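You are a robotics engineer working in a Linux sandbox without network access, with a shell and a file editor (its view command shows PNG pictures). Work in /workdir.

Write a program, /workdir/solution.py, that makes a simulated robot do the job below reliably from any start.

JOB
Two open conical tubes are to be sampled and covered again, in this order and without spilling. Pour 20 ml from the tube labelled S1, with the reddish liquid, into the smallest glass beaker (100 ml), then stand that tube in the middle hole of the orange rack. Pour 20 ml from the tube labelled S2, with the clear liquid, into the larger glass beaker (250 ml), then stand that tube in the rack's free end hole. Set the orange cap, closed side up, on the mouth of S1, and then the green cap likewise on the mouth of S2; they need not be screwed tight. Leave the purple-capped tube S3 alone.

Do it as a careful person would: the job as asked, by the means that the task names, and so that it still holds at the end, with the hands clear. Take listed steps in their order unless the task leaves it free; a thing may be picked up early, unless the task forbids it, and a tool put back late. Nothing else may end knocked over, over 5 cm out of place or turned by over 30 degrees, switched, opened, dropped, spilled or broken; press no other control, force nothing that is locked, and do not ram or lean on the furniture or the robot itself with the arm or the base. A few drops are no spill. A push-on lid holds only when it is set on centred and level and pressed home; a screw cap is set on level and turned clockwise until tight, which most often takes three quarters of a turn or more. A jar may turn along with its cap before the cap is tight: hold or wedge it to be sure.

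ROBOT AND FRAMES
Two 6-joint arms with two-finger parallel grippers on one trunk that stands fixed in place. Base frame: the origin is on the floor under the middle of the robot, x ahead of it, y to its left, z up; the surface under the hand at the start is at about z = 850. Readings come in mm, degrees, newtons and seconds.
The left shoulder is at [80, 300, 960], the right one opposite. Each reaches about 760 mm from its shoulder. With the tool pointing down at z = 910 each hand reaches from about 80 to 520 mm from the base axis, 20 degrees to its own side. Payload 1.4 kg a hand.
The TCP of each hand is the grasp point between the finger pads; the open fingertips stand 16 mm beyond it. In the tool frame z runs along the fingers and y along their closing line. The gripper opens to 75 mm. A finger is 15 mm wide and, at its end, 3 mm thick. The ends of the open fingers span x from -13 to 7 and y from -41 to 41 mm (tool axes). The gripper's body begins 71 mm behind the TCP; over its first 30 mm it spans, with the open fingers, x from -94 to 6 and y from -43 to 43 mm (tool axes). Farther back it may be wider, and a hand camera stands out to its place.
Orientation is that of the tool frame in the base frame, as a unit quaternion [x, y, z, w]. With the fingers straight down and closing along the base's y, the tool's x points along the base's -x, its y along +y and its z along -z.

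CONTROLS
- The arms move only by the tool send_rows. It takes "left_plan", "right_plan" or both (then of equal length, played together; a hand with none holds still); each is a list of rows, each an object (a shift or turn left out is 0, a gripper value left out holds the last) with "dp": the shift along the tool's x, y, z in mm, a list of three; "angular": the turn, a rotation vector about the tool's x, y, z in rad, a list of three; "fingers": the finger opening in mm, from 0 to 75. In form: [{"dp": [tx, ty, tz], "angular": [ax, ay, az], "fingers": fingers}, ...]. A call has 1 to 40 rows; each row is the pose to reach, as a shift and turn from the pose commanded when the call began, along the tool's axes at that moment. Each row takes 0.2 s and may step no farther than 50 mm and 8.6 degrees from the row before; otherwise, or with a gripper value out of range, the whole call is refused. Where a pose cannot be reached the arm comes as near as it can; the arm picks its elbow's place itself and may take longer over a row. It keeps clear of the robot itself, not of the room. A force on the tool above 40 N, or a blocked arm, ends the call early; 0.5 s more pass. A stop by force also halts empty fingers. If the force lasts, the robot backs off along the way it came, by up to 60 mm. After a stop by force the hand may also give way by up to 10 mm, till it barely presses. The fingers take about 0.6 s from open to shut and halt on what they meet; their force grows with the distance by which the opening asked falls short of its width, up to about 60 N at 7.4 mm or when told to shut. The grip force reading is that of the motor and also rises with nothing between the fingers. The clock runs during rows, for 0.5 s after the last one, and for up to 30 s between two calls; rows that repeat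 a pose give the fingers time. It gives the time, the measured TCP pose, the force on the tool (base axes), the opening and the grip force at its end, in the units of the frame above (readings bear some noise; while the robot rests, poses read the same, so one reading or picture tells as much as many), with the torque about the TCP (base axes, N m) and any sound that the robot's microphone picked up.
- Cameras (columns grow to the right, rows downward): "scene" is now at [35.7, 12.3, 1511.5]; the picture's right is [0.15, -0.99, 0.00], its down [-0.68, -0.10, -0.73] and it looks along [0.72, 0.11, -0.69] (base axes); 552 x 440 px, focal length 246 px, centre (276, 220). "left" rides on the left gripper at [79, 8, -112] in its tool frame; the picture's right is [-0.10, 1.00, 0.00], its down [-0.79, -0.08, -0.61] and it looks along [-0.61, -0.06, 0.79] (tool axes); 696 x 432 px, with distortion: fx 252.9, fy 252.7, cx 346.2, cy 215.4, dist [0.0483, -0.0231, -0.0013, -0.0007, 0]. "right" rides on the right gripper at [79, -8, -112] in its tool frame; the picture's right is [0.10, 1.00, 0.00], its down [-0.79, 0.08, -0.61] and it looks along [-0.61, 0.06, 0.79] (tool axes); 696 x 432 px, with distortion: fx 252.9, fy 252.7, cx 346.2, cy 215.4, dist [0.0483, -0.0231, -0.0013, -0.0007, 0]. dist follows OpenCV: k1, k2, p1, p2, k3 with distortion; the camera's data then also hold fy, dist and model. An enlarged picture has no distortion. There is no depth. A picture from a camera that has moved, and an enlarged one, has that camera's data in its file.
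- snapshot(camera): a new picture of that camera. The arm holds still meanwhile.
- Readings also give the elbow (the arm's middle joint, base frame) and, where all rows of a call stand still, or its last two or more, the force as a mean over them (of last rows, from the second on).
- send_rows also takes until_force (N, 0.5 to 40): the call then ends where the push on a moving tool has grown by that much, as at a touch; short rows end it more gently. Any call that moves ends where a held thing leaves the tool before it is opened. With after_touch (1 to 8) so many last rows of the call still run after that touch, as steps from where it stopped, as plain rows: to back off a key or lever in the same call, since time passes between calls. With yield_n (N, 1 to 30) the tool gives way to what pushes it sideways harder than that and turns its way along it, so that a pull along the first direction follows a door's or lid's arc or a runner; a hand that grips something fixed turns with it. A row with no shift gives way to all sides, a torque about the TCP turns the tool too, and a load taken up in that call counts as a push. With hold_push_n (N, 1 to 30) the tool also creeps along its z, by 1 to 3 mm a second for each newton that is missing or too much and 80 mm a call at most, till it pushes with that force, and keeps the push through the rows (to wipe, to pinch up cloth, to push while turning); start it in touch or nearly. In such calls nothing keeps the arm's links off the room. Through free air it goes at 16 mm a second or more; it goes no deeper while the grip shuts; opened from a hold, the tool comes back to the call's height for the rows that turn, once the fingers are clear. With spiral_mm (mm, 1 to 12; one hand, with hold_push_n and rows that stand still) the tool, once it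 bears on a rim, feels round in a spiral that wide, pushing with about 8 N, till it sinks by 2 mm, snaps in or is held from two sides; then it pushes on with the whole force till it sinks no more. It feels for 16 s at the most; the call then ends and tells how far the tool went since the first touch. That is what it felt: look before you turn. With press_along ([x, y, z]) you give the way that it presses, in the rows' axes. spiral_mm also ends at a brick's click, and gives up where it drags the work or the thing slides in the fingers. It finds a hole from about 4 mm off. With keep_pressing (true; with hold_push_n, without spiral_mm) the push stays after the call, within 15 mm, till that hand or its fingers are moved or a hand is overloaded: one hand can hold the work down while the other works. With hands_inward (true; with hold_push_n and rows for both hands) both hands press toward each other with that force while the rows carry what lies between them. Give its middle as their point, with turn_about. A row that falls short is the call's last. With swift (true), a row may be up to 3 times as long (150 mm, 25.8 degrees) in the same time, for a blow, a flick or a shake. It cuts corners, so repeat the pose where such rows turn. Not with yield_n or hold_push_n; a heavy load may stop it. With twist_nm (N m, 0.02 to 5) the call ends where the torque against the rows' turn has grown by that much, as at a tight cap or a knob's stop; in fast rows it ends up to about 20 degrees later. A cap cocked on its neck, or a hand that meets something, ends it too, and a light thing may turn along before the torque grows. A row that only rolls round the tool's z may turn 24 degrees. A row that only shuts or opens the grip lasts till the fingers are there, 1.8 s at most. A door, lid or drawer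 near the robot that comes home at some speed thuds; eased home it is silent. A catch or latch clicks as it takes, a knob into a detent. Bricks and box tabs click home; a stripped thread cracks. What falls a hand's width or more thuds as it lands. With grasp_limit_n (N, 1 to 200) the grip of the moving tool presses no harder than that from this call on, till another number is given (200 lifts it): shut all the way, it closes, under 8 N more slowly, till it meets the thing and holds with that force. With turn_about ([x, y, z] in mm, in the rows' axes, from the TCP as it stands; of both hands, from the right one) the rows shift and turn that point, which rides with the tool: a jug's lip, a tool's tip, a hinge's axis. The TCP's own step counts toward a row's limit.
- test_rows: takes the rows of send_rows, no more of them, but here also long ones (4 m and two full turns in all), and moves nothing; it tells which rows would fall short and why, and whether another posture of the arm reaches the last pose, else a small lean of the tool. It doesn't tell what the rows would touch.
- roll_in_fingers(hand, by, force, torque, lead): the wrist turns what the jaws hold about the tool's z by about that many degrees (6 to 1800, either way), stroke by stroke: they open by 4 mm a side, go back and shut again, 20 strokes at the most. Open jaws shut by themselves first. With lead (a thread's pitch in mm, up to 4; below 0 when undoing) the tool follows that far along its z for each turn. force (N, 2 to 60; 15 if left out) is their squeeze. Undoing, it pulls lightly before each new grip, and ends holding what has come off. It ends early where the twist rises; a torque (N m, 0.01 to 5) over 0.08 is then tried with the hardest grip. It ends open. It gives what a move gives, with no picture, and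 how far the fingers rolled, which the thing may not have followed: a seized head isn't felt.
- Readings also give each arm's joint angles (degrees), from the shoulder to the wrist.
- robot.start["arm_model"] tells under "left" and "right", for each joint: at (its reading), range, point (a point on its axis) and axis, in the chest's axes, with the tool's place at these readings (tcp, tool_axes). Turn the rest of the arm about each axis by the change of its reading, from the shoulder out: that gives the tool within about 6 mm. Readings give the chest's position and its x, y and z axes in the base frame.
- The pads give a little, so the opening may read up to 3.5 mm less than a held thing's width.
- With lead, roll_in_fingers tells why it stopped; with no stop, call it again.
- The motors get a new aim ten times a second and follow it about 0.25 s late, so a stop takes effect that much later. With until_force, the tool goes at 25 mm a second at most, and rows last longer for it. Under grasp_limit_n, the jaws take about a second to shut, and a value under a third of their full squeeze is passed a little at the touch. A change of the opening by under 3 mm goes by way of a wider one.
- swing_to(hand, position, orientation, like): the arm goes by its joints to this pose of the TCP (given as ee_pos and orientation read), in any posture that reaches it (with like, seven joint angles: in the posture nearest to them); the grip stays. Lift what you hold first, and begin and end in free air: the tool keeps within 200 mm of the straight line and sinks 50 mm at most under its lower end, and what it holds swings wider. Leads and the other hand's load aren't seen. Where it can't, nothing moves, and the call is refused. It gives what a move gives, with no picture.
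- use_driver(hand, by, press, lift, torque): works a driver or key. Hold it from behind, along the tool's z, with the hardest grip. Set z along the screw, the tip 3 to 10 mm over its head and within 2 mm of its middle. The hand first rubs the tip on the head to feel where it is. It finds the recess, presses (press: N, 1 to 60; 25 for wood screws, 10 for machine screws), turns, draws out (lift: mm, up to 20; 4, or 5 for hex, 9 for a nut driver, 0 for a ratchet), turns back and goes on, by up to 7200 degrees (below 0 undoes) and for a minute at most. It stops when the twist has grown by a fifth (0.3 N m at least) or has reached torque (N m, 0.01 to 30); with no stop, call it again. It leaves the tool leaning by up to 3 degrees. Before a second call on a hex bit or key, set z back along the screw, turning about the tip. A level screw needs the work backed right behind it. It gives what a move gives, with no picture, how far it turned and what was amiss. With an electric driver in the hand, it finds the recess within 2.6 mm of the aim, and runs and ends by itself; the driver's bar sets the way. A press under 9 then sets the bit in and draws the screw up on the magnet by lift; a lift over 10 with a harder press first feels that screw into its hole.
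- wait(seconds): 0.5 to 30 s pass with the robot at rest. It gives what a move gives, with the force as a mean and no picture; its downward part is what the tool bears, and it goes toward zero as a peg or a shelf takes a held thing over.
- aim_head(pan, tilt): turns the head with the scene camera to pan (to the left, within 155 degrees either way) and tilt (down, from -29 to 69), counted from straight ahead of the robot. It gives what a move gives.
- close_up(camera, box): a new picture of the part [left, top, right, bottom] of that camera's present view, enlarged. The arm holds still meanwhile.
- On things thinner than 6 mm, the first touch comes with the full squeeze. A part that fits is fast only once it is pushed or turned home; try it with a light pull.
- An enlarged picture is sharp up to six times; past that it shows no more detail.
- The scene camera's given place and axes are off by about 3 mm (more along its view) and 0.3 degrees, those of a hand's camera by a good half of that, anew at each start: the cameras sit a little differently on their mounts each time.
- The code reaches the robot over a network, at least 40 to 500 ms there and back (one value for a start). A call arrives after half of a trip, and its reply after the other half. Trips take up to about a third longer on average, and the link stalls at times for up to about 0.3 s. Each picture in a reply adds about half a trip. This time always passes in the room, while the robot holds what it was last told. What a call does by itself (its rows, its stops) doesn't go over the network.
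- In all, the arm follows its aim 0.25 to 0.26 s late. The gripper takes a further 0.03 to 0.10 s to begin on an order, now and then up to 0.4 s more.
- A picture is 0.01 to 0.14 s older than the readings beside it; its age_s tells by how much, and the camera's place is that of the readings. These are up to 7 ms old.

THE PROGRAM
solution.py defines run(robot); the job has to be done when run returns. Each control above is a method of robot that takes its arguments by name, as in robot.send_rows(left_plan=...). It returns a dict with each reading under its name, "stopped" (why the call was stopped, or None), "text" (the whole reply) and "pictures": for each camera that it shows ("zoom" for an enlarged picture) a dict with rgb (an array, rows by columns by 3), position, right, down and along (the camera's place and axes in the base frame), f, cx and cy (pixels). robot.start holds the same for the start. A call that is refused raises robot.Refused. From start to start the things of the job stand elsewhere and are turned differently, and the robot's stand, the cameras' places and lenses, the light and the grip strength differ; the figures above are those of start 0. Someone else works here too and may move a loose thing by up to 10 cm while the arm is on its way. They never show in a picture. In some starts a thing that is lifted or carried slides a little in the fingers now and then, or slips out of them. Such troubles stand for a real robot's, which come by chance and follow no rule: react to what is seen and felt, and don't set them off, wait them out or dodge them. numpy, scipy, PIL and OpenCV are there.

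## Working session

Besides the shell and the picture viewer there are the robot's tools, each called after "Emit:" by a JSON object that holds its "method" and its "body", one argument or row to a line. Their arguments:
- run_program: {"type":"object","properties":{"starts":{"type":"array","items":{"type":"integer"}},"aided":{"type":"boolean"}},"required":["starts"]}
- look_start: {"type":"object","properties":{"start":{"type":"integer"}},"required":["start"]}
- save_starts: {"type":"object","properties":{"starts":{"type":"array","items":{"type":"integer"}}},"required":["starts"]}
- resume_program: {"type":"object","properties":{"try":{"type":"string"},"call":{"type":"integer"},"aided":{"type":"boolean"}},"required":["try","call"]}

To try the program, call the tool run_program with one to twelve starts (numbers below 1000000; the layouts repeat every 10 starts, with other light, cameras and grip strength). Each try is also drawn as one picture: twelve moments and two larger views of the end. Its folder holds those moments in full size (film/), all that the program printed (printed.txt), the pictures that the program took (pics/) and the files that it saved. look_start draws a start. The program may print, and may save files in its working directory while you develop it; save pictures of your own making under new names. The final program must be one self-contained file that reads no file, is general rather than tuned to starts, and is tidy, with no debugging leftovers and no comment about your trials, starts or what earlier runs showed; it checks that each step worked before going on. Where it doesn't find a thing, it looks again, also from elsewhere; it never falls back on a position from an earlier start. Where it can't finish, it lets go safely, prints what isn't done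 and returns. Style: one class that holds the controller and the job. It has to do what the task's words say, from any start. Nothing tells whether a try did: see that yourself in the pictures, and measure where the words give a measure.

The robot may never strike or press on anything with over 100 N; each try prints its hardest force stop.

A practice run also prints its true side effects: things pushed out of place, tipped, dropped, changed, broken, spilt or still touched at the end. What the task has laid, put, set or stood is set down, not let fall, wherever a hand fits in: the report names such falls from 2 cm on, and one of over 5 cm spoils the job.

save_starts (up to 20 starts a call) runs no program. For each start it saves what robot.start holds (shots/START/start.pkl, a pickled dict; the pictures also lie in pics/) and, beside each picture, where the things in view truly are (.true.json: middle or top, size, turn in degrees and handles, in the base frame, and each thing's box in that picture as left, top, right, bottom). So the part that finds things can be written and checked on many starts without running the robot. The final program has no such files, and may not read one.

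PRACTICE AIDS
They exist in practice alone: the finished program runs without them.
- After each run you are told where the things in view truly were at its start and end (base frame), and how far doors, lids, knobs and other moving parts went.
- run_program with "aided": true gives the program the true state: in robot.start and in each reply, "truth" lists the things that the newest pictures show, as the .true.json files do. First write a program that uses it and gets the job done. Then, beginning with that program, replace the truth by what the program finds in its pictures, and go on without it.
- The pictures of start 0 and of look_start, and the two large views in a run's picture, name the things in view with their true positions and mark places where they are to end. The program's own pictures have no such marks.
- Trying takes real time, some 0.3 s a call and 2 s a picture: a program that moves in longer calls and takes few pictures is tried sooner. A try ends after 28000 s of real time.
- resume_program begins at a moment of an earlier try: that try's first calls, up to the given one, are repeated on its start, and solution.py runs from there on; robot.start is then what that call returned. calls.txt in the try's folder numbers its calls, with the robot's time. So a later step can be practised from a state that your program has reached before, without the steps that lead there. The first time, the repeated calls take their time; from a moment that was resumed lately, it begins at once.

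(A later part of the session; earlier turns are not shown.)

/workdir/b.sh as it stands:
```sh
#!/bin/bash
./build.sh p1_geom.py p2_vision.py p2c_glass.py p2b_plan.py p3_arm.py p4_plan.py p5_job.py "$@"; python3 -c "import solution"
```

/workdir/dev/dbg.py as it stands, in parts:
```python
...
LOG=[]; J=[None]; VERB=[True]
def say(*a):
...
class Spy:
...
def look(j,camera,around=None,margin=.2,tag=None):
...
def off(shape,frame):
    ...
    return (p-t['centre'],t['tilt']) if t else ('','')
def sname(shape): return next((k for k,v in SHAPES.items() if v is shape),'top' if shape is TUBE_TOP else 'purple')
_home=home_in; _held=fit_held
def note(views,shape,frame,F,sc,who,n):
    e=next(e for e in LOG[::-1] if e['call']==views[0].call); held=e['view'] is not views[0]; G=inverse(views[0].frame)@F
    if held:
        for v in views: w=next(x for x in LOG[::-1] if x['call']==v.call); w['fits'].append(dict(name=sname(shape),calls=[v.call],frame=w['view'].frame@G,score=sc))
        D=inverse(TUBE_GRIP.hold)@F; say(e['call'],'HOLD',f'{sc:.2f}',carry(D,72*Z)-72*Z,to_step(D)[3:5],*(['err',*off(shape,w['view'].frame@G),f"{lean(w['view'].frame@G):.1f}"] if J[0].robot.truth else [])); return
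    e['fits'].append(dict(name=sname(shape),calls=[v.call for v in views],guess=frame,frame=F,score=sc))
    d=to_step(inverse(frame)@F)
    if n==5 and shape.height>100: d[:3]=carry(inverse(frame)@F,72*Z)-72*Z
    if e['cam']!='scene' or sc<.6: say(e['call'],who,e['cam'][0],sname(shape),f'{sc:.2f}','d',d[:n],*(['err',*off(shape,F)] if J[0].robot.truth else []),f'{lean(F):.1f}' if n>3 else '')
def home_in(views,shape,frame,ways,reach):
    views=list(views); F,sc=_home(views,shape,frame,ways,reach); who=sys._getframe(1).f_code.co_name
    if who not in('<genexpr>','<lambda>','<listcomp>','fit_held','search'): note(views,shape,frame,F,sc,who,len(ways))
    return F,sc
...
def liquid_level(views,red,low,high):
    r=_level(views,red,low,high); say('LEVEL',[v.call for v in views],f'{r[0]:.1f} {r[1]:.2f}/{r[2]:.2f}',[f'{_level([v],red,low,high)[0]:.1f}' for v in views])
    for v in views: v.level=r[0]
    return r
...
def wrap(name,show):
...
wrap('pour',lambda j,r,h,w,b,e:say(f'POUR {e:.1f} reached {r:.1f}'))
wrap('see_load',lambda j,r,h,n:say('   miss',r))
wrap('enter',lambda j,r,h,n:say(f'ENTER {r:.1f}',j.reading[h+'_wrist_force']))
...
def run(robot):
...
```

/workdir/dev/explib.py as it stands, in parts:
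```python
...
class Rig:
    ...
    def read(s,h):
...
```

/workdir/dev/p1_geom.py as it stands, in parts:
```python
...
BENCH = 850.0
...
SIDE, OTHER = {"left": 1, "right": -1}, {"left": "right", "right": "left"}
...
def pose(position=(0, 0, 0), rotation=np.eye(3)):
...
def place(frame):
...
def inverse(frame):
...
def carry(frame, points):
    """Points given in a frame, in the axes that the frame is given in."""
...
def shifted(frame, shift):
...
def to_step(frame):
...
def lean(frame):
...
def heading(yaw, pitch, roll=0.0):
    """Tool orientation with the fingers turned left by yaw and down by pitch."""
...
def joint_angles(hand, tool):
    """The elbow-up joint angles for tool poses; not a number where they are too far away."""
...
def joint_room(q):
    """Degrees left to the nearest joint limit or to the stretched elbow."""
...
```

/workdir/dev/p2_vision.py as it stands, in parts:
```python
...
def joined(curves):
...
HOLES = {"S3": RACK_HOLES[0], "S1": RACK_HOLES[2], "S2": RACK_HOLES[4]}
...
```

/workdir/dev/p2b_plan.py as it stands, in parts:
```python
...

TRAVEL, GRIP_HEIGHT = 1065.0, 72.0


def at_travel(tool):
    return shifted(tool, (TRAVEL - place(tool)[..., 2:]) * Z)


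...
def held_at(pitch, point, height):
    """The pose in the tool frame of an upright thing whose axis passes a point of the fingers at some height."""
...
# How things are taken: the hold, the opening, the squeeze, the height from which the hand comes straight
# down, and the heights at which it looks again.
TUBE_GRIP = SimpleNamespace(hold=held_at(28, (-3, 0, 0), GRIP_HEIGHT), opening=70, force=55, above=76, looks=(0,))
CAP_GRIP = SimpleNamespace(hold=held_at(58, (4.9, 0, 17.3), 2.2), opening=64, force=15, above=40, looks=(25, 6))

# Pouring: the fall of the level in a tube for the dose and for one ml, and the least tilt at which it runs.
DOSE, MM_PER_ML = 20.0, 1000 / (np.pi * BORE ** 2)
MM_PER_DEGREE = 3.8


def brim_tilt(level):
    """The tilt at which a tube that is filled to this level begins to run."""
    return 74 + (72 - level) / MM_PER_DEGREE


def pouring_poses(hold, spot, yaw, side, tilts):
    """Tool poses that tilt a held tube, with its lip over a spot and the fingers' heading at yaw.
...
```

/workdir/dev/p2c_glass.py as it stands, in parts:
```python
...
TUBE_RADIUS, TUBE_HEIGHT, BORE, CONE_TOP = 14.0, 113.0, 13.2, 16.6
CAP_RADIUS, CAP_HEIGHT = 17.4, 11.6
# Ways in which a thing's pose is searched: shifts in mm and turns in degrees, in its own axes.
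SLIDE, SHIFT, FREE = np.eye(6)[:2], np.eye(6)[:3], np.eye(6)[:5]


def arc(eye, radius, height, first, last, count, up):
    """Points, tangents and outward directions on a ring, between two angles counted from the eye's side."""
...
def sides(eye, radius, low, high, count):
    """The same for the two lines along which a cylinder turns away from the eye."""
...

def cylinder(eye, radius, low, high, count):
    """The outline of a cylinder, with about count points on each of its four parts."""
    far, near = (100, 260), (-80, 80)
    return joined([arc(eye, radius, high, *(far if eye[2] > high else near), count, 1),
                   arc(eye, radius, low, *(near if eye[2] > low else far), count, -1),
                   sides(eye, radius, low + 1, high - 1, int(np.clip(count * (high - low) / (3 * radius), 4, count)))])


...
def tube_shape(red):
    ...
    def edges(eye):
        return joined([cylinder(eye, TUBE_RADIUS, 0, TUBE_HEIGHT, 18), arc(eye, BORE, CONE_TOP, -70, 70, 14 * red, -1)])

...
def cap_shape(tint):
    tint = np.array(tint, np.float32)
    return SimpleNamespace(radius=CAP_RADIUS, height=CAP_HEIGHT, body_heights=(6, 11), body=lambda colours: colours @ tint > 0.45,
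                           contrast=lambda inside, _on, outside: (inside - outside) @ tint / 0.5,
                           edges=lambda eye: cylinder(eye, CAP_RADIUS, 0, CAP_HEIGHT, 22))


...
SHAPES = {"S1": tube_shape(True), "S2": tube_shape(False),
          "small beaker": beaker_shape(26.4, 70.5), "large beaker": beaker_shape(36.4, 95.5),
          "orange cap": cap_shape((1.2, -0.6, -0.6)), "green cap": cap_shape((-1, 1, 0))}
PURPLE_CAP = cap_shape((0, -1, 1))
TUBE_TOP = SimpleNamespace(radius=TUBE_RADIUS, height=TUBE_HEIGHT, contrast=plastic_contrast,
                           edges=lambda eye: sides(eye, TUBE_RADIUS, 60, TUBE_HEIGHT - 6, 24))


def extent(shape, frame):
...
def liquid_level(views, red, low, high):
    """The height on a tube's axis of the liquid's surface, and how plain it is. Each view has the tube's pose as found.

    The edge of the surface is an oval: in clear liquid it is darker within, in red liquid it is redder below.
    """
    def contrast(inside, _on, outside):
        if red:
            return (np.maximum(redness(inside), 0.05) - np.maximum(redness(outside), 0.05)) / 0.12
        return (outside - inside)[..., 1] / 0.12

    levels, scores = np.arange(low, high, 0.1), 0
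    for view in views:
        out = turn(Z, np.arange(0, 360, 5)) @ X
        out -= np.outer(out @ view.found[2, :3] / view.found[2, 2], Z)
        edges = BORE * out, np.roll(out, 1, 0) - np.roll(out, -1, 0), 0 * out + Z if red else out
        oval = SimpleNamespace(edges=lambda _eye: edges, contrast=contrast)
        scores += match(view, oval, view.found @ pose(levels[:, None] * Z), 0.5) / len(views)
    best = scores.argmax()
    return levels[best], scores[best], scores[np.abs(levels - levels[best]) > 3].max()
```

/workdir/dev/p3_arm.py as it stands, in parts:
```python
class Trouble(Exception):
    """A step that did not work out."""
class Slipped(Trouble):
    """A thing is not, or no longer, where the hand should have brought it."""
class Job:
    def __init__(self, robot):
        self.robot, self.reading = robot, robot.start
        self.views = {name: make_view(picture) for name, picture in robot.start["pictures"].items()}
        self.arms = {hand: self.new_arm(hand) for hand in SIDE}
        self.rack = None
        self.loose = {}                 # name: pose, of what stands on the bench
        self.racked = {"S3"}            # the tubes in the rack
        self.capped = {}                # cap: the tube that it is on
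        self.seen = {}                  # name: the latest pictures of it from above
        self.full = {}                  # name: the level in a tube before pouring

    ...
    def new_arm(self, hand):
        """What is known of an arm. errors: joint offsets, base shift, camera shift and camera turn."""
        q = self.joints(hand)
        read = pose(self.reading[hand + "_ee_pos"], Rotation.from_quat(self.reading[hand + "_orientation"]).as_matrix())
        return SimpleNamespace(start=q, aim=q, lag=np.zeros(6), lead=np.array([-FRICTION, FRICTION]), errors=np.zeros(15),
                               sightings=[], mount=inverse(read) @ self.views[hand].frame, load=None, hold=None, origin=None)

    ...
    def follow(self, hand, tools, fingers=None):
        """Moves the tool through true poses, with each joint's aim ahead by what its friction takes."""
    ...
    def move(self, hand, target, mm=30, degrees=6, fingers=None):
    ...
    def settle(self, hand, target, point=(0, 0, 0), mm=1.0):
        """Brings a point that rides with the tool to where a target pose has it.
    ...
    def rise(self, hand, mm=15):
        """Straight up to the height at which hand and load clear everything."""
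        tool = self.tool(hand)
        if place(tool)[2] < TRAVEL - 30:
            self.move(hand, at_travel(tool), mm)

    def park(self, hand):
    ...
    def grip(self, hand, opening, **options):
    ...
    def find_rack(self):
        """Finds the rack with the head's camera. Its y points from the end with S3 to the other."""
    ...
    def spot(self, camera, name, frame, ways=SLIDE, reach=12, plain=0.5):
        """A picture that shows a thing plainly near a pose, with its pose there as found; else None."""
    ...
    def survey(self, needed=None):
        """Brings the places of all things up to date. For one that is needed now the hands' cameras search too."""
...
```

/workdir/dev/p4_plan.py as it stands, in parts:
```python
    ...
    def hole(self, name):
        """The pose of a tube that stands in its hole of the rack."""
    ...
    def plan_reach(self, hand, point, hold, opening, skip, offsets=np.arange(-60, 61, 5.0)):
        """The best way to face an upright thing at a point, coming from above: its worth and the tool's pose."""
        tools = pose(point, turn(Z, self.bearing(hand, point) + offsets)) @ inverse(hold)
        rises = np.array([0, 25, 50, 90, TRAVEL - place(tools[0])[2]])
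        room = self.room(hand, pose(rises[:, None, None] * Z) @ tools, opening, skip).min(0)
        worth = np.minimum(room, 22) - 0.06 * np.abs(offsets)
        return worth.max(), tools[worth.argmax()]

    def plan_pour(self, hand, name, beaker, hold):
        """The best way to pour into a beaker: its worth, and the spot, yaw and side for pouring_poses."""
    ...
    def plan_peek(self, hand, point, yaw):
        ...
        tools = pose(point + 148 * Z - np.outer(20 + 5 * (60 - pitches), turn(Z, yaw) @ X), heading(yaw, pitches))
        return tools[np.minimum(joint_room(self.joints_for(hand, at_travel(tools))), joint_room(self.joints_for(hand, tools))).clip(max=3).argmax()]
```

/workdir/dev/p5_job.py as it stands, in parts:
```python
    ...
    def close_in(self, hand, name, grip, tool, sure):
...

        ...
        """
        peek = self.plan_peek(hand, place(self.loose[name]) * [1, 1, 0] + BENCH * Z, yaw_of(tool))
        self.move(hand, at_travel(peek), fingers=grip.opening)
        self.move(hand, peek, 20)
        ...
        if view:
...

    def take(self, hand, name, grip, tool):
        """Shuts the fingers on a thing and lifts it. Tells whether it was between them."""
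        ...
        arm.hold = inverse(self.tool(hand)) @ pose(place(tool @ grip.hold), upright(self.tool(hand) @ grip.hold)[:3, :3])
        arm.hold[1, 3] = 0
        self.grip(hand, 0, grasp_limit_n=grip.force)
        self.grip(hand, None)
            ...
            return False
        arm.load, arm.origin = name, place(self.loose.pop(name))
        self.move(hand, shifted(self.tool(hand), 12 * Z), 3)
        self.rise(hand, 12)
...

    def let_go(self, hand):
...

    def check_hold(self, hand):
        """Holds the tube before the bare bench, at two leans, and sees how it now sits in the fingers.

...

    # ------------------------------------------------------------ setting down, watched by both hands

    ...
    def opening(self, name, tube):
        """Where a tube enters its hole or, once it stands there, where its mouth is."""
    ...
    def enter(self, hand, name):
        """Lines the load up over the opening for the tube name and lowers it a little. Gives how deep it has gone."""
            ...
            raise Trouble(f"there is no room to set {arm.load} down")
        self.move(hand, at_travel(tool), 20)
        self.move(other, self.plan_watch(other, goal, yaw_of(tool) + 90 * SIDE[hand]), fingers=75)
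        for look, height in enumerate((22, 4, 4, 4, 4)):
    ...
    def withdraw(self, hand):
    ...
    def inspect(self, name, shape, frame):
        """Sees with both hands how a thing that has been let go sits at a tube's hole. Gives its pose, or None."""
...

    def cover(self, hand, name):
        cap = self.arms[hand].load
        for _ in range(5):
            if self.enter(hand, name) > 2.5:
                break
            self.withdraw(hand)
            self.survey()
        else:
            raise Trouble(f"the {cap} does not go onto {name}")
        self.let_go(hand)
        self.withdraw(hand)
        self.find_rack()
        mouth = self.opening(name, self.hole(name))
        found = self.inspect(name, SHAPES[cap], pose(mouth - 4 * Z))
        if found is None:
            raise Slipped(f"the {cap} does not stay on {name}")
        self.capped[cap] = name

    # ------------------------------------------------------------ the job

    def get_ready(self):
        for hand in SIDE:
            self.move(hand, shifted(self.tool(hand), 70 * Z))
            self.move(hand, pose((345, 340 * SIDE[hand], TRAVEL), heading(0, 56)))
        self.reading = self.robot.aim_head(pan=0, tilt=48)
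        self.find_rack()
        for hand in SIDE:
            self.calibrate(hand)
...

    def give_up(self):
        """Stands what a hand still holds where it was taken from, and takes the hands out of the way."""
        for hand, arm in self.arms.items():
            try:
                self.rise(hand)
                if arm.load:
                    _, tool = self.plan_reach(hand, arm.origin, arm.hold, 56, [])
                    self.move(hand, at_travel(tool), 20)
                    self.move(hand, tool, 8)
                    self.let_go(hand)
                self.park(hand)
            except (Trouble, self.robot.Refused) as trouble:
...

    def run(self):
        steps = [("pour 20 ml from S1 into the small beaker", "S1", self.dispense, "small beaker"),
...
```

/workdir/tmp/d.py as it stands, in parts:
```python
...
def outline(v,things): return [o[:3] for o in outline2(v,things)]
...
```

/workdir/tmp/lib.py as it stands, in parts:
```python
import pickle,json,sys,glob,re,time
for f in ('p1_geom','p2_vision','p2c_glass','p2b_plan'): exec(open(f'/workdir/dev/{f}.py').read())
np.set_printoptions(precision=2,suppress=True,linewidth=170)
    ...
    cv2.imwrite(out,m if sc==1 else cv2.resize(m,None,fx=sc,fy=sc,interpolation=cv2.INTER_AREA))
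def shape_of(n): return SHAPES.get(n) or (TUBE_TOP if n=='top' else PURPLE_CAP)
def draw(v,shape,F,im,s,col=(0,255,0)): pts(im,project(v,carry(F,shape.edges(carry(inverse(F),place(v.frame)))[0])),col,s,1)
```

View /workdir/tmp/m.png

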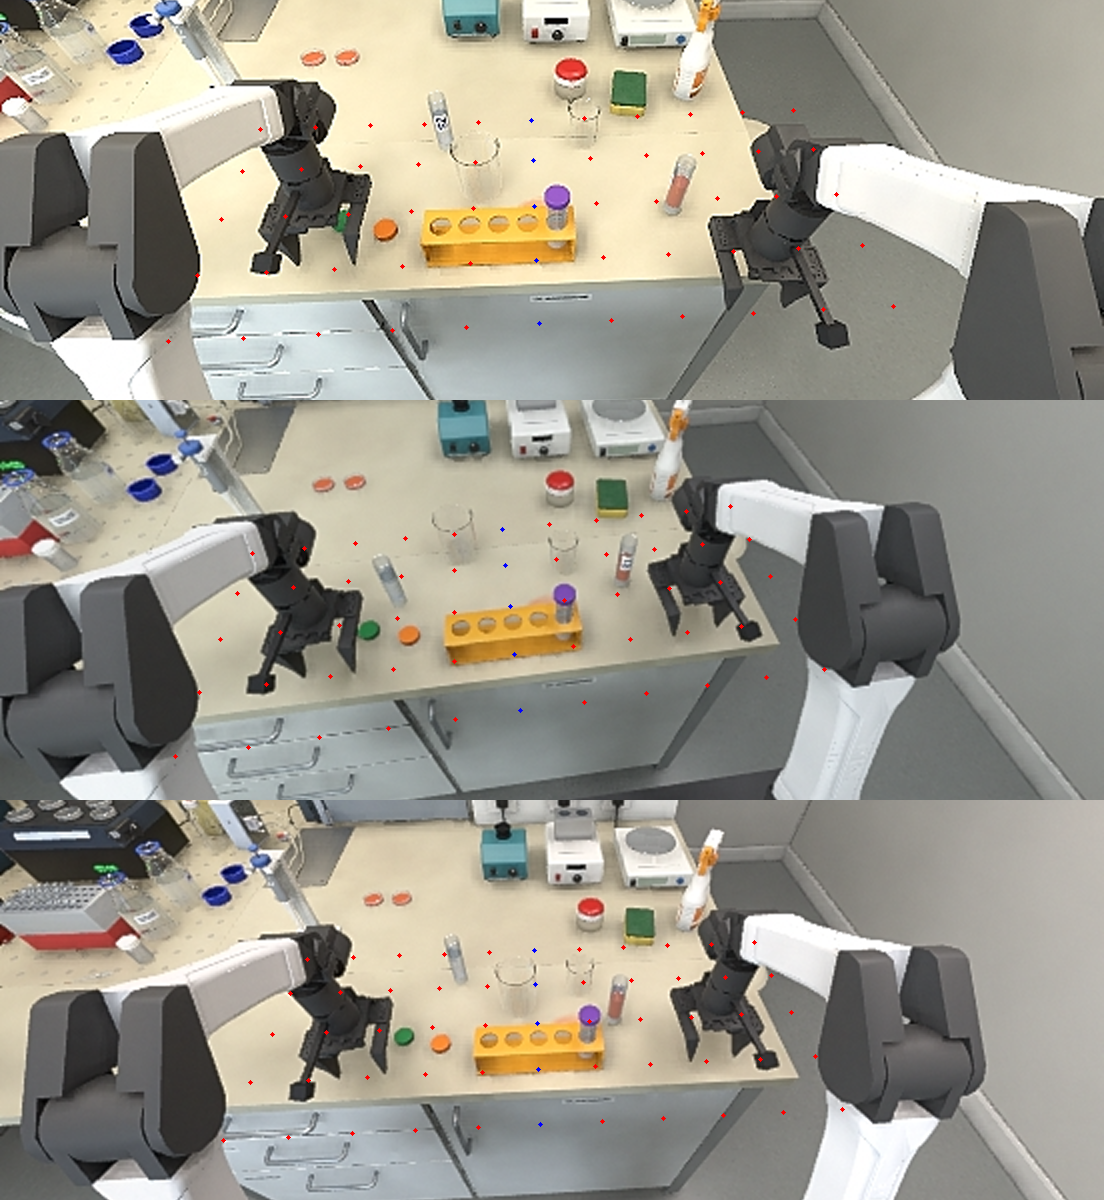

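```bash
cd /workdir; rm -rf old/dev_ctx4; cp -r dev old/dev_ctx4; python3 - <<'E'
import re
def sub(f,a,b,n=1):
    s=open(f'dev/{f}.py').read(); assert s.count(a)>=1,(f,a); s=s.replace(a,b) if n==0 else s.replace(a,b,n); open(f'dev/{f}.py','w').write(s)
# ---- shapes
sub('p2c_glass','''def cylinder(eye, radius, low, high, count):
    """The outline of a cylinder, with about count points on each of its four parts."""
    far, near = (100, 260), (-80, 80)
    return joined([arc(eye, radius, high, *(far if eye[2] > high else near), count, 1),
                   arc(eye, radius, low, *(near if eye[2] > low else far), count, -1),
                   sides(eye, radius, low + 1, high - 1, int(np.clip(count * (high - low) / (3 * radius), 4, count)))])
''','''def end_arc(eye, radius, height, count, up):
    """The half of a cylinder's upper (up is 1) or lower (-1) edge that lies on its outline."""
    return arc(eye, radius, height, *((100, 260) if up * (eye[2] - height) > 0 else (-80, 80)), count, up)


def cylinder(eye, radius, height, count):
    """The outline of a cylinder, with about count points on each of its four parts."""
    return joined([end_arc(eye, radius, height, count, 1), end_arc(eye, radius, 0, count, -1),
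                   sides(eye, radius, 1, height - 1, int(np.clip(count * height / (3 * radius), 4, count)))])
''')
sub('p2c_glass','cylinder(eye, TUBE_RADIUS, 0, TUBE_HEIGHT, 18)','cylinder(eye, TUBE_RADIUS, TUBE_HEIGHT, 18)')
sub('p2c_glass','cylinder(eye, CAP_RADIUS, 0, CAP_HEIGHT, 22)','cylinder(eye, CAP_RADIUS, CAP_HEIGHT, 22)')
sub('p2c_glass','''TUBE_TOP = SimpleNamespace(radius=TUBE_RADIUS, height=TUBE_HEIGHT, contrast=plastic_contrast,
                           edges=lambda eye: sides(eye, TUBE_RADIUS, 60, TUBE_HEIGHT - 6, 24))
''','''
# What is plain to see of a tube in the rack, and of one between the fingers.
TUBE_TOP = SimpleNamespace(radius=TUBE_RADIUS, height=TUBE_HEIGHT, contrast=plastic_contrast,
                           edges=lambda eye: sides(eye, TUBE_RADIUS, 60, TUBE_HEIGHT - 6, 24))
TUBE_ENDS = SimpleNamespace(radius=TUBE_RADIUS, height=TUBE_HEIGHT, contrast=plastic_contrast, edges=lambda eye: joined([
    sides(eye, TUBE_RADIUS, 1, 42, 20), end_arc(eye, TUBE_RADIUS, 0, 20, -1),
    end_arc(eye, BORE, CONE_TOP, 10, -1), end_arc(eye, TUBE_RADIUS, TUBE_HEIGHT, 10, 1)]))
''')
sub('p2c_glass','''SLIDE, SHIFT, FREE = np.eye(6)[:2], np.eye(6)[:3], np.eye(6)[:5]
''','''SLIDE, SHIFT, FREE, SWING = np.eye(6)[:2], np.eye(6)[:3], np.eye(6)[:5], np.eye(6)[[1, 2, 4]]
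ALONG_PADS = SHIFT * [[0.9], [0.3], [1]]
''')
sub('p2c_glass','''    best = scores.argmax()
    return levels[best], scores[best], scores[np.abs(levels - levels[best]) > 3].max()''','''    return levels[scores.argmax()], scores.max()''')
# ---- plan constants
sub('p2b_plan','''def at_travel(tool):
    return shifted(tool, (TRAVEL - place(tool)[..., 2:]) * Z)
''','''def raised(tool, height=TRAVEL):
    return shifted(tool, (height - place(tool)[..., 2:]) * Z)
''')
sub('p2b_plan','''TRAVEL, GRIP_HEIGHT = 1065.0, 72.0
''','''CLEAR, GRIP_HEIGHT = BENCH + 143, 72.0
TRAVEL = CLEAR + GRIP_HEIGHT
''')
sub('p2b_plan','''# down, and the heights at which it looks again.
TUBE_GRIP = SimpleNamespace(hold=held_at(28, (-3, 0, 0), GRIP_HEIGHT), opening=70, force=55, above=76, looks=(0,))
CAP_GRIP = SimpleNamespace(hold=held_at(58, (4.9, 0, 17.3), 2.2), opening=64, force=15, above=40, looks=(25, 6))

# Pouring: the fall of the level in a tube for the dose and for one ml, and the least tilt at which it runs.
DOSE, MM_PER_ML = 20.0, 1000 / (np.pi * BORE ** 2)
MM_PER_DEGREE = 3.8


def brim_tilt(level):
    """The tilt at which a tube that is filled to this level begins to run."""
    return 74 + (72 - level) / MM_PER_DEGREE
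''','''# down, the heights at which it looks again, and the height at which it carries them.
TUBE_GRIP = SimpleNamespace(hold=held_at(28, (-3, 0, 0), GRIP_HEIGHT), opening=70, force=55,
                            above=76, looks=(0,), travel=TRAVEL)
CAP_GRIP = SimpleNamespace(hold=held_at(58, (4.9, 0, 17.3), 2.2), opening=64, force=15,
                           above=40, looks=(25, 6), travel=CLEAR + 20)

# Pouring. The liquid clings to the lip, so it only starts to run some way past the tilt at which it stops.
DOSE, ML_PER_MM, ML_PER_DEGREE, CLING = 20.0, np.pi * BORE ** 2 / 1000, 2.08, 1.4


def brim_tilt(volume):
    """The tilt at which a tube stops running with so many ml left in it."""
    return 92.9 - volume / ML_PER_DEGREE


def change(before, after):
    """How far, in mm, the ends of a tube have moved between two poses."""
    ends = [0 * Z, TUBE_HEIGHT * Z]
    return np.linalg.norm(carry(after, ends) - carry(before, ends), axis=1).max()
''')
# ---- arm
sub('p3_arm','load=None, hold=None, origin=None)','load=None, hold=None, origin=None,\n                               travel=TRAVEL)')
sub('p3_arm','''        tool = self.tool(hand)
        if place(tool)[2] < TRAVEL - 30:
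            self.move(hand, at_travel(tool), mm)
''','''        tool, height = self.tool(hand), self.arms[hand].travel
        if place(tool)[2] < height - 18:
            self.move(hand, raised(tool, height), mm)
''')
sub('p3_arm','''self.full = {}                  # name: the level in a tube before pouring''','''self.full = {}                  # name: the ml in a tube before pouring''')
sub('p4_plan','''        rises = np.array([0, 25, 50, 90, TRAVEL - place(tools[0])[2]])''','''        rises = np.array([0, 0.2, 0.4, 0.7, 1]) * (CLEAR - point[2])''')
sub('p4_plan','at_travel(tools)','raised(tools)')
# ---- job
sub('p5_job','''        self.move(hand, at_travel(peek), fingers=grip.opening)''','''        self.move(hand, raised(peek), fingers=grip.opening)''')
sub('p5_job','''        arm.hold[1, 3] = 0
''','''        arm.hold[1, 3], arm.travel = 0, grip.travel
''')
s=open('dev/p5_job.py').read()
a=s.index('    def check_hold'); b=s.index('    # ------------------------------------------------------------ setting down')
s=s[:a]+'''    def put_back(self, hand):
        """Stands what a hand holds where it was taken from."""
        arm = self.arms[hand]
        worth, tool = self.plan_reach(hand, arm.origin, arm.hold, 56, [])
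        if worth < -2:
            raise Trouble(f"there is no room to put {arm.load} back")
        self.move(hand, raised(tool, arm.travel), 20)
        self.move(hand, shifted(tool, 15 * Z), 12)
        self.move(hand, tool, 3)
        self.let_go(hand)
        self.park(hand)

    def check_hold(self, hand):
        """Sees how the tube now sits in the fingers; one that has slid too far is put back, to be taken anew.

        The hand's camera has it before the bare bench at two leans, and the head's camera sees it from the side.
        Gives the hand's pictures, each with the tube's pose as found.
        """
        arm, side, views = self.arms[hand], SIDE[hand], []
        point, mount = np.array([400, 45 + 290 * side + 0.6 * place(self.rack)[1], TRAVEL]), self.mount(hand, arm.errors)
        self.rise(hand)
        self.move(hand, pose(point, heading(0, 54)), 20)
        for camera, drop, yaw, pitch in ((hand, 0, 0, 54), (hand, 35, 0, 75), ("scene", 0, -30 * side, 28)):
            self.move(hand, pose(point - drop * Z, heading(yaw, pitch)), 20)
            tube = self.tool(hand) @ arm.hold
            views.append(self.look(camera, extent(TUBE_ENDS, tube), 0.3))
        swung, plain = home_in([views.pop()], TUBE_ENDS, tube, SWING, 18)
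        hold, score = home_in([SimpleNamespace(**{**vars(view), "frame": mount}) for view in views], TUBE_ENDS,
                              arm.hold @ pose(rotation=(inverse(tube) @ swung)[:3, :3]), ALONG_PADS, 18)
        if min(score, plain) < 0.4:
            raise Trouble(f"{arm.load} is not to be made out between the fingers")
        arm.hold = hold
        if change(TUBE_GRIP.hold, hold) > 16:
            self.put_back(hand)
            raise Slipped("the tube keeps sliding in the fingers")
        for view in views:
            view.found = view.frame @ inverse(mount) @ hold
        return views

    def has_slid(self, hand):
        """Tells from one picture whether the tube is plainly no longer where the fingers had it."""
        tube = self.tool(hand) @ self.arms[hand].hold
        views = [self.look(hand, extent(TUBE_ENDS, tube), 0.3)]
        (moved, better), (_, score) = (home_in(views, TUBE_ENDS, tube, ALONG_PADS, reach) for reach in (14, 1))
        return better > score + 0.08 and change(tube, moved) > 3

    # ------------------------------------------------------------ pouring

    def tip(self, hand, way, start, stop, step):
        tilts = np.linspace(start, stop, 2 + int(abs(stop - start) / step))[1:]
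        self.follow(hand, pouring_poses(self.arms[hand].hold, *way, tilts))

    def lean_over(self, hand, beaker, way):
        """Brings the tube, tipped short of running, over a beaker that is seen to be there. Gives the way of pouring."""
        arm, doubted = self.arms[hand], np.full(3, np.inf)
        for _ in range(5):
            fresh, sure = way is None, False
            if fresh:
                self.park(hand)
                self.survey(beaker)
                worth, way = self.plan_pour(hand, arm.load, beaker, arm.hold)
                if worth < -12:
                    raise Trouble(f"there is no room to pour into the {beaker}")
                sure, doubted = np.linalg.norm(place(self.loose[beaker]) - doubted) < 3, place(self.loose[beaker])
            self.move(hand, pouring_poses(arm.hold, *way, [0])[0], 20)
            self.tip(hand, way, 0, READY_TILT, 4)
            foot = pose(way[0] * [1, 1, 0] + BENCH * Z)
            view = self.spot(hand, beaker, foot, SLIDE, 12 if fresh else 4, 0.15)
            if view and fresh:
                return way[0] + place(view.found) - place(foot), *way[1:]
            if view or sure:
                return way
            self.tip(hand, way, READY_TILT, 0, 4)
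            way = None
        raise Trouble(f"the {beaker} does not stay in place")

    def pour(self, hand, way, brim, end):
        """Tips the tube slowly past its brim to the tilt end and lets it run out. Gives the tilt reached."""
        self.tip(hand, way, READY_TILT, brim - 3, 2)
        self.tip(hand, way, brim - 3, end, 0.4)
        self.reading = self.robot.wait(seconds=2.5)
        reached = lean(self.tool(hand) @ self.arms[hand].hold)
        self.tip(hand, way, end, 0, 4)
        return reached

    def volume(self, name, views, least, most):
        """The ml that pictures show in a tube, counted as if its bore went down to its foot."""
        level, plain = liquid_level(views, name == "S1", least / ML_PER_MM, most / ML_PER_MM)
        if plain < 0.15:
            raise Trouble(f"the level in {name} is not to be read")
        return level * ML_PER_MM

    def dispense(self, hand, beaker):
        """Pours most of the dose, reads the level, and pours the rest with what that has shown of the tube's brim."""
        arm = self.arms[hand]
        name, way, bias, doubt = arm.load, None, 0, False
        volume = self.volume(name, self.seen[name], 12 if name in self.full else 30, 55)
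        goal = self.full.setdefault(name, volume) - DOSE
        self.check_hold(hand)
        for _ in range(12):
            missing, hold, brim = volume - goal, arm.hold, brim_tilt(volume) + bias
            if missing < 1.6:
                print(f"{DOSE - missing:.1f} ml of {name} are in the {beaker}.")
                return
            way = self.lean_over(hand, beaker, way)
            doubt = not doubt and self.has_slid(hand)
            if doubt:
                self.tip(hand, way, READY_TILT, 0, 4)
                self.check_hold(hand)
            else:
                portion = missing - 5 if missing > 9 else missing
                reached = self.pour(hand, way, brim, brim + max(portion / ML_PER_DEGREE, CLING))
                before, volume = volume, self.volume(name, self.check_hold(hand), 11, volume + 1)
            if change(hold, arm.hold) > 4:
                way, doubt = None, False
            elif not doubt:
                bias = reached - brim_tilt(volume) - (0 if before - volume > 1 else CLING - 0.5)
        raise Trouble(f"too little runs out of {name}")

'''+s[b:]
s=s.replace('''        self.move(hand, at_travel(tool), 20)
        self.move(other''','''        self.move(hand, raised(tool, arm.travel), 20)
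        self.move(other''')
a=s.index('    def cover'); b=s.index('    # ------------------------------------------------------------ the job')
s=s[:a]+'''    def cover(self, hand, name):
        cap = self.arms[hand].load
        for _ in range(6):
            if self.enter(hand, name) < 2.5:
                self.withdraw(hand)
                self.survey()
                continue
            self.let_go(hand)
            self.withdraw(hand)
            self.find_rack()
            mouth = self.opening(name, self.hole(name))
            found = self.inspect(name, SHAPES[cap], pose(mouth - 4 * Z))
            if found is None:
                raise Slipped(f"the {cap} does not stay on {name}")
            miss = place(found) - mouth
            if np.linalg.norm(miss[:2]) < 4.5 and miss[2] < -1.5 and lean(found) < 8:
                self.capped[cap] = name
                return
            _, tool = self.plan_reach(hand, place(found), CAP_GRIP.hold, CAP_GRIP.opening, [name])
            self.move(hand, raised(tool, CAP_GRIP.travel), fingers=CAP_GRIP.opening)
            self.move(hand, tool, 5)
            self.settle(hand, tool)
            if not self.take(hand, cap, CAP_GRIP, tool):
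                break
        raise Trouble(f"the {cap} does not go onto {name}")

'''+s[b:]
a=s.index('    def give_up'); b=s.index('    def run(self)')
s=s[:a]+'''    def give_up(self):
        """Puts back what a hand still holds, and takes the hands out of the way."""
        for hand, arm in self.arms.items():
            try:
                self.park(hand)
                if arm.load:
                    self.put_back(hand)
            except (Trouble, self.robot.Refused) as trouble:
                print(f"The {hand} hand stays where it is: {trouble}.")

'''+s[b:]
s=s.replace('''        arm.load, arm.origin = name, place(self.loose.pop(name))
''','''        arm.load = name
        if name in self.loose:
            arm.origin = place(self.loose.pop(name))
''')
open('dev/p5_job.py','w').write(s)
sub('p2b_plan','''CLING = 20.0, np.pi * BORE ** 2 / 1000, 2.08, 1.4
''','''CLING = 20.0, np.pi * BORE ** 2 / 1000, 2.08, 1.4
READY_TILT = 56
''')
# ---- debugging wrappers
sub('dbg',"""f'{r[0]:.1f} {r[1]:.2f}/{r[2]:.2f}'""","""f'{r[0]:.1f} {r[1]:.2f}'""")
sub('dbg',"""'top' if shape is TUBE_TOP else 'purple')""","""'top' if shape is TUBE_TOP else 'ends' if shape is TUBE_ENDS else 'purple')""")
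sub('dbg',"""    if n==5 and shape.height>100""","""    if who=='check_hold': say(e['call'],f'swing {sc:.2f}',d[[1,2,4]]); return
    if n==5 and shape.height>100""")
sub('dbg',"""    if who not in(""","""    if sys._getframe(2).f_code.co_name=='has_slid' or who=='has_slid':
        SL.append(f'{sc:.2f} {to_step(inverse(frame)@F)[:3]}'); LOG[-1]['fits'].append(dict(name='ends',calls=[views[0].call],frame=F,score=sc)); return F,sc
    if who not in(""")
sub('dbg',"""LOG=[];""","""LOG=[]; SL=[];""")
sub('dbg',"""wrap('see_load'""","""wrap('has_slid',lambda j,r,h:say(j.robot.n,'slid?',r,*SL[-2:]))
_w=Spy.__getattr__
def _wait(s,**kw):
    o=_w(s,'wait')(**kw); j=J[0]; j.reading=o
    for h in SIDE:
        if j.arms[h].load in HOLES and s.truth: F=j.tool(h)@j.arms[h].hold; j.look(h); say('tipped',f'{lean(F):.1f}',*off(SHAPES['S1'],F))
    return o
Spy.wait=_wait
wrap('see_load'""")
E
sed -i "s/TUBE_TOP if n=='top' else PURPLE_CAP/TUBE_TOP if n=='top' else TUBE_ENDS if n=='ends' else PURPLE_CAP/" tmp/lib.py
grep -n "at_travel\|MM_PER" dev/p*.py; ./b.sh dbg.py; python3 - <<'E'
exec(open('/workdir/tmp/lib.py').read())
print([round(brim_tilt(l*ML_PER_MM),2) for l in (72,68.3,58.9,45.6,38.5,29.3)])
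for h in SIDE:
  s=SIDE[h]
  for ry in (-50,0,50):
    p=np.array([400,45+290*s+.6*ry,TRAVEL]); print(h,p,[joint_room(joint_angles(h,pose(p-d*Z,heading(y,pi)))).round() for d,y,pi in ((0,0,54),(35,0,75),(0,-30*s,28))])
E
```

```text
[73.95, 74.93, 77.4, 80.9, 82.77, 85.19]
left [ 400.  305. 1065.] [np.float64(33.0), np.float64(14.0), np.float64(47.0)]
left [ 400.  335. 1065.] [np.float64(33.0), np.float64(14.0), np.float64(43.0)]
left [ 400.  365. 1065.] [np.float64(33.0), np.float64(14.0), np.float64(39.0)]
right [ 400. -275. 1065.] [np.float64(33.0), np.float64(14.0), np.float64(48.0)]
right [ 400. -245. 1065.] [np.float64(33.0), np.float64(14.0), np.float64(48.0)]
right [ 400. -215. 1065.] [np.float64(32.0), np.float64(13.0), np.float64(49.0)]
```

```bash
cd /workdir; python3 - <<'E'
def sub(f,a,b):
    s=open(f'dev/{f}.py').read(); assert s.count(a)==1,(f,a); open(f'dev/{f}.py','w').write(s.replace(a,b))
sub('p5_job','''        point, mount = np.array([400, 45 + 290 * side + 0.6 * place(self.rack)[1], TRAVEL]), self.mount(hand, arm.errors)
        self.rise(hand)
        self.move(hand, pose(point, heading(0, 54)), 20)
        for camera, drop, yaw, pitch in ((hand, 0, 0, 54), (hand, 35, 0, 75), ("scene", 0, -30 * side, 28)):
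            self.move(hand, pose(point - drop * Z, heading(yaw, pitch)), 20)
''','''        aside, mount = place(self.rack)[1] + 335 * side, self.mount(hand, arm.errors)
        self.rise(hand)
        for camera, y, z, yaw, pitch in ((hand, aside, TRAVEL, 0, 54), (hand, aside, TRAVEL - 35, 0, 75),
                                         ("scene", 0.75 * aside, TRAVEL, -30 * side, 28)):
            self.move(hand, pose((400, y, z), heading(yaw, pitch)), 20)
''')
E
./b.sh dbg.py
```

```text
(no output)
```

Emit:
{"method": "run_program", "body": {
  "starts": [35,30],
  "aided": true
}}

```text
start 35: the program ran to its end; ended at 775 s after 507 calls; force stops 0; side effects: none; picture: runs/018_start35/film.png
truly, at the start (base frame, mm): sample tube middle [488.0, -225.0, 906.0], turned 49.0 degrees; beaker middle [651.0, -93.0, 886.0], turned 39.0 degrees; tube rack hole 3 top [430.0, 50.0, 854.0], turned -90.0 degrees; sample tube middle [642.0, 151.0, 906.0], turned -173.0 degrees; beaker middle [546.0, 86.0, 898.0], turned 39.0 degrees; tube rack hole 1 top [430.0, 134.0, 854.0], turned -90.0 degrees; tube cap middle [460.0, 230.0, 856.0], turned -90.0 degrees; tube cap middle [480.0, 300.0, 856.0], turned -90.0 degrees; tube rack middle [430.0, 50.0, 877.0], turned -90.0 degrees; sample tube middle [430.0, -34.0, 910.0], turned -90.0 degrees; tube cap middle [430.0, -34.0, 964.0], turned -90.0 degrees; tip drawer middle [575.0, 550.0, 716.0], slid to 0.0 (shut 0.0, open 380.0); pipette stand middle [740.0, 550.0, 959.0], turned -90.0 degrees; hand pipette middle [740.0, 550.0, 985.0], turned -90.0 degrees
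truly, at the end (base frame, mm): sample tube middle [433.0, 57.0, 910.0], turned 60.0 degrees; beaker middle [651.0, -93.0, 886.0], turned 39.0 degrees; tube rack hole 3 top [434.0, 58.0, 854.0], turned -91.0 degrees; sample tube middle [437.0, 142.0, 911.0], turned -134.0 degrees; beaker middle [546.0, 86.0, 898.0], turned 39.0 degrees; tube rack hole 1 top [435.0, 142.0, 854.0], turned -91.0 degrees; tube cap middle [433.0, 57.0, 968.0], turned -59.0 degrees; tube cap middle [436.0, 142.0, 969.0], turned -114.0 degrees; tube cap middle [432.0, -27.0, 964.0], turned -91.0 degrees; tube rack middle [434.0, 58.0, 877.0], turned -91.0 degrees; sample tube middle [432.0, -27.0, 910.0], turned -91.0 degrees; lab cleaner bottle trigger middle [743.0, -295.0, 1030.0], turned to -0.0 degrees (shut 0.0, open 20.0); pipette plunger middle [740.0, 550.0, 1096.0], slid to -0.0 (shut 0.0, open 14.0); hand pipette middle [740.0, 550.0, 985.0], turned -90.0 degrees; lab cleaner bottle middle [770.0, -310.0, 962.0], turned -30.0 degrees
truly, parts that move: tip drawer slides from 0 (shut) to 380 (open) mm: 0 at the start, 0 to 0 on the way, 0 at the end; lab cleaner bottle trigger turns from 0 (shut) to 20 (open) degrees: -0 at the start, -0 to -0 on the way, -0 at the end; pipette plunger slides from 0 (shut) to 14 (open) mm: -0 at the start, -0 to -0 on the way, -0 at the end; dial turns from 0 (shut) to 355 (open) degrees: 0 at the start, 0 to 0 on the way, 0 at the end; balance switch turns from 0 (shut) to 24 (open) degrees: -0 at the start, -0 to -0 on the way, -0 at the end; heater dial turns from 0 (shut) to 140 (open) degrees: 0 at the start, 0 to 0 on the way, 0 at the end; vortex speed dial turns from 0 (shut) to 120 (open) degrees: 0 at the start, 0 to 0 on the way, 0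 at the end; vortex switch turns from 0 (shut) to 24 (open) degrees: -0 at the start, -0 to -0 on the way, -0 at the end
  0.1  0.9] err [ 1.2 -2.2  1.5] 1 1.5
611 390 see_load l top 0.95 d [-1.9 -0.8] err [ 2.8 -1.5  0.3] 0 
611    miss [ 1.4  1.4 15.9]
615 395 held l orange cap 0.71 d [ 0.1 -0.  -0.  -0.2 -0.5] err [ 1.  -1.5  1. ] 0 0.7
615 395 see_load l top 0.92 d [-2. -1.] err [ 2.7 -1.7  0.3] 0 
615    miss [0.4 0.1 4.4]
619 ENTER -0.8 [-2.4, 2.1, 2.1]
638 410 held l orange cap 0.70 d [ 0.2 -0.1 -0.1 -0.1  0.7] err [ 1.9 -2.1  0.9] 1 1.0
638 410 see_load l top 0.94 d [-1.6 -0.9] err [ 3.1 -1.6  0.3] 0 
638    miss [ 0.8  0.6 21.3]
646 419 held l orange cap 0.72 d [-0.1  0.1 -0.  -0.3 -0.1] err [ 2.  -2.1  0.4] 0 0.5
646 419 see_load l top 0.92 d [-1.5 -1.1] err [ 3.1 -1.8  0.3] 0 
646    miss [-0.  -0.4  3.9]
650 ENTER 3.5 [-1.7, 1.5, 0.6]
676 431 inspect l orange cap 0.85 d [-3.1  0.1  0.6 -0.1 -0.3] err [ 1.6 -1.6  1.1] 0 0.3
676 INSPECT S1 (array([-3.1,  0.1,  0.6]), np.float64(0.3))
683 443 spot l green cap 0.76 d [-3.6  2.5 -1.4] err [-0.7 -0.1 -1.6] 0 
687 446 spot l green cap 0.80 d [-0.6 -0.3  0.6] err [-1.3 -0.4 -1.1] 0 
689 448 spot l green cap 0.78 d [-0.2 -0.1  0.5] err [-1.5 -0.5 -0.5] 0 
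701 take left green cap True 34.4 15.2
709 458 held l green cap 0.55 d [-0.6 -0.1  0.7 -0.2  1.1] err [ 1.8 -1.5  1.4] 1 1.3
709 458 see_load l top 0.87 d [0.5 0.9] err [ 1.8 -0.8  0.2] 0 
709    miss [-1.2  0.3 20.9]
713 463 held l green cap 0.51 d [ 0.3  0.1 -0.1 -0.8 -0.4] err [ 1.7 -1.4  1.1] 1 1.2
713 463 see_load l top 0.84 d [0.5 0.7] err [ 1.9 -1.   0.2] 0 
713    miss [-0.2 -0.5  3.6]
717 ENTER -0.2 [-3.5, 0.3, 2.5]
735 479 rack_views (46, 0.53) [-1.   4.  -1.   0.3  0.1  0.3]
735 478 held l green cap 0.55 d [-0.4 -0.2  0.2  0.2  0.9] err [ 1.8 -1.4  1. ] 1 0.8
735 478 see_load l top 0.81 d [0.3 1. ] err [ 1.7 -0.6  0.2] 0 
735    miss [-0.  -0.7 23.4]
742 487 rack_views (45, 0.53) [-1.1  3.8 -0.8  0.3  0.   0.3]
742 486 held l green cap 0.55 d [ 0.6  0.1 -0.3  0.  -0.5] err [ 2.  -1.2  0.1] 3 1.6
742 486 see_load l top 0.78 d [0.2 0.7] err [ 1.7 -1.   0.2] 0 
742    miss [0.5 0.8 3.6]
745 492 rack_views (46, 0.54) [-1.   3.7 -0.8  0.2  0.1  0.3]
745 491 held l green cap 0.52 d [ 0.   0.   0.1 -0.4 -0.2] err [ 2.3 -1.3  0.7] 2 1.3
745 491 see_load l top 0.77 d [0.3 0.9] err [ 1.8 -0.7  0.2] 0 
745    miss [-0.4 -0.6  4.2]
749 ENTER 3.8 [-3.6, 1.7, -0.4]
775 503 inspect l green cap 0.68 d [-0.9  1.2  0.6  0.  -0.1] err [ 2.2 -0.9  0.2] 0 0.1
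775 INSPECT S2 (array([-0.9,  1.2,  0.6]), np.float64(0.1))
Both tubes are sampled, in the rack and covered.
775 calls 507

start 30: the program ran to its end; ended at 691 s after 450 calls; force stops 0; side effects: none; picture: runs/018_start30/film.png
truly, at the start (base frame, mm): sample tube middle [608.0, -211.0, 906.0], turned -131.0 degrees; beaker middle [658.0, -113.0, 886.0], turned 34.0 degrees; tube rack hole 3 top [430.0, -50.0, 854.0], turned -90.0 degrees; sample tube middle [548.0, 138.0, 906.0], turned -178.0 degrees; beaker middle [541.0, 11.0, 898.0], turned -131.0 degrees; tube rack hole 1 top [430.0, 34.0, 854.0], turned -90.0 degrees; tube cap middle [460.0, 130.0, 856.0], turned -90.0 degrees; tube cap middle [480.0, 200.0, 856.0], turned -90.0 degrees; sample tube middle [430.0, -134.0, 910.0], turned -90.0 degrees; tube cap middle [430.0, -134.0, 964.0], turned -90.0 degrees; tube rack middle [430.0, -50.0, 877.0], turned -90.0 degrees; tip drawer middle [575.0, 450.0, 716.0], slid to 0.0 (shut 0.0, open 380.0); sponge middle [750.0, -290.0, 866.0]; lab cleaner bottle trigger middle [743.0, -395.0, 1030.0], turned to -0.0 degrees (shut 0.0, open 20.0); pipette stand middle [740.0, 450.0, 959.0], turned -90.0 degrees; hand pipette middle [740.0, 450.0, 985.0], turned -90.0 degrees
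truly, at the end (base frame, mm): sample tube middle [433.0, -51.0, 910.0], turned -125.0 degrees; beaker middle [658.0, -113.0, 886.0], turned 35.0 degrees; tube rack hole 3 top [433.0, -51.0, 854.0], turned -90.0 degrees; sample tube middle [434.0, 33.0, 910.0], turned 166.0 degrees; beaker middle [541.0, 11.0, 898.0], turned -131.0 degrees; tube rack hole 1 top [433.0, 33.0, 854.0], turned -90.0 degrees; tube cap middle [433.0, -51.0, 968.0], turned -67.0 degrees; tube cap middle [434.0, 33.0, 968.0], turned -113.0 degrees; tube cap middle [433.0, -135.0, 964.0], turned -90.0 degrees; sample tube middle [433.0, -135.0, 910.0], turned -90.0 degrees; tube rack middle [433.0, -51.0, 877.0], turned -90.0 degrees; lab cleaner bottle trigger middle [743.0, -395.0, 1030.0], turned to -0.0 degrees (shut 0.0, open 20.0); pipette plunger middle [740.0, 450.0, 1096.0], slid to -0.0 (shut 0.0, open 14.0); hand pipette middle [740.0, 450.0, 985.0], turned -90.0 degrees; tip drawer middle [575.0, 450.0, 716.0], slid to 0.0 (shut 0.0, open 380.0)
truly, parts that move: tip drawer slides from 0 (shut) to 380 (open) mm: 0 at the start, 0 to 0 on the way, 0 at the end; lab cleaner bottle trigger turns from 0 (shut) to 20 (open) degrees: -0 at the start, -0 to -0 on the way, -0 at the end; dial turns from 0 (shut) to 355 (open) degrees: 0 at the start, 0 to 0 on the way, 0 at the end; pipette plunger slides from 0 (shut) to 14 (open) mm: -0 at the start, -0 to -0 on the way, -0 at the end; heater dial turns from 0 (shut) to 140 (open) degrees: 0 at the start, 0 to 0 on the way, 0 at the end; heater switch turns from 0 (shut) to 24 (open) degrees: -0 at the start, -0 to -0 on the way, -0 at the end; tube drawer slides from 0 (shut) to 380 (open) mm: 0 at the start, 0 to 0 on the way,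 0 at the end
 20.8]
500 307 held l orange cap 0.70 d [ 0.2 -0.   0.1 -0.7 -0. ] err [1.6 2.7 0.8] 2 0.9
500 307 see_load l top 0.89 d [-1.8  1.6] err [1.7 3.1 0.3] 0 
500    miss [0.9 0.5 5.2]
508 316 held l orange cap 0.71 d [-0.1  0.   0.1 -0.3 -0.1] err [1.4 2.3 0.6] 3 2.1
508 316 see_load l top 0.89 d [-1.8  1.4] err [1.6 3.  0.3] 0 
508    miss [-0.4 -0.9  4. ]
517 327 held l orange cap 0.71 d [ 0.1  0.  -0.1  0.2  0.1] err [0.8 2.3 0.6] 2 1.6
517 327 see_load l top 0.89 d [-1.9  1.5] err [1.5 3.1 0.3] 0 
517    miss [ 0.1 -0.9  4. ]
521 ENTER -0.8 [1.3, 0.1, 3.6]
541 342 held l orange cap 0.64 d [-0.1  0.  -0.   0.5  0. ] err [0.8 3.1 1.3] 0 1.1
541 342 see_load l top 0.93 d [-1.7  1.5] err [1.7 3.1 0.3] 0 
541    miss [ 2.2 -1.9 22.7]
556 357 held l orange cap 0.67 d [-0.2  0.   0.1 -0.1  0.2] err [0.9 3.1 1.2] 2 2.5
556 357 see_load l top 0.90 d [-1.2  1.6] err [2.2 3.1 0.3] 0 
556    miss [ 2.9 -0.9  5.6]
562 365 held l orange cap 0.69 d [ 0.   0.  -0.1 -0.   0.1] err [1.  3.  0.8] 1 1.6
562 365 see_load l top 0.89 d [-1.9  1.6] err [1.5 3.1 0.3] 0 
562    miss [ 0.6 -0.   3.2]
566 ENTER -1.8 [-3.7, 3.4, 0.7]
586 380 held l orange cap 0.65 d [-0.   0.  -0.   0.1  0.3] err [1.5 2.4 0.8] 1 0.7
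586 380 see_load l top 0.93 d [-1.6  1.4] err [1.9 3.  0.3] 0 
586    miss [ 1.6 -2.4 20.2]
594 389 held l orange cap 0.70 d [ 0.2  0.   0.  -0.3 -0.3] err [1.4 3.2 0.4] 1 0.2
594 389 see_load l top 0.89 d [-1.7  1.5] err [1.7 3.  0.3] 0 
594    miss [-0.3  0.2  3.8]
598 ENTER 3.9 [-3.3, 3.5, -0.1]
624 401 inspect l orange cap 0.88 d [-2.2  0.3  0.2 -0.  -0.4] err [1.3 2.8 0.7] 0 0.4
624 INSPECT S1 (array([-2.2,  0.3,  0.2]), np.float64(0.4))
631 413 spot l green cap 0.75 d [-3.1  0.5 -1.4] err [ 1.3  4.2 -1.6] 0 
635 416 spot l green cap 0.77 d [ 0.1 -2.6  0.1] err [ 0.7  1.6 -1.6] 0 
637 418 spot l green cap 0.75 d [ 0.2 -0.6  0.1] err [ 0.8  1.  -1.5] 0 
650 take left green cap True 34.0 14.4
657 429 held l green cap 0.57 d [-2.5 -0.4  1.1  0.2  1. ] err [1.9 3.  1.1] 0 1.1
657 429 see_load l top 0.90 d [-1.8  0.3] err [2.1 2.9 0.3] 0 
657    miss [ 1.7  1.2 22.5]
661 434 held l green cap 0.59 d [-0.  -0.  -0.  -0.1  0. ] err [1.8 3.5 0.9] 1 0.1
661 434 see_load l top 0.86 d [-1.5  0.5] err [2.4 3.1 0.3] 0 
661    miss [0.3 0.4 4.3]
665 ENTER 4.2 [-6.7, 5.1, -0.1]
691 446 inspect l green cap 0.72 d [-0.8  0.8  0.2  0.1  0.3] err [2.3 3.4 0.8] 0 0.3
691 INSPECT S2 (array([-0.8,  0.8,  0.2]), np.float64(0.3))
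Both tubes are sampled, in the rack and covered.
691 calls 450
```

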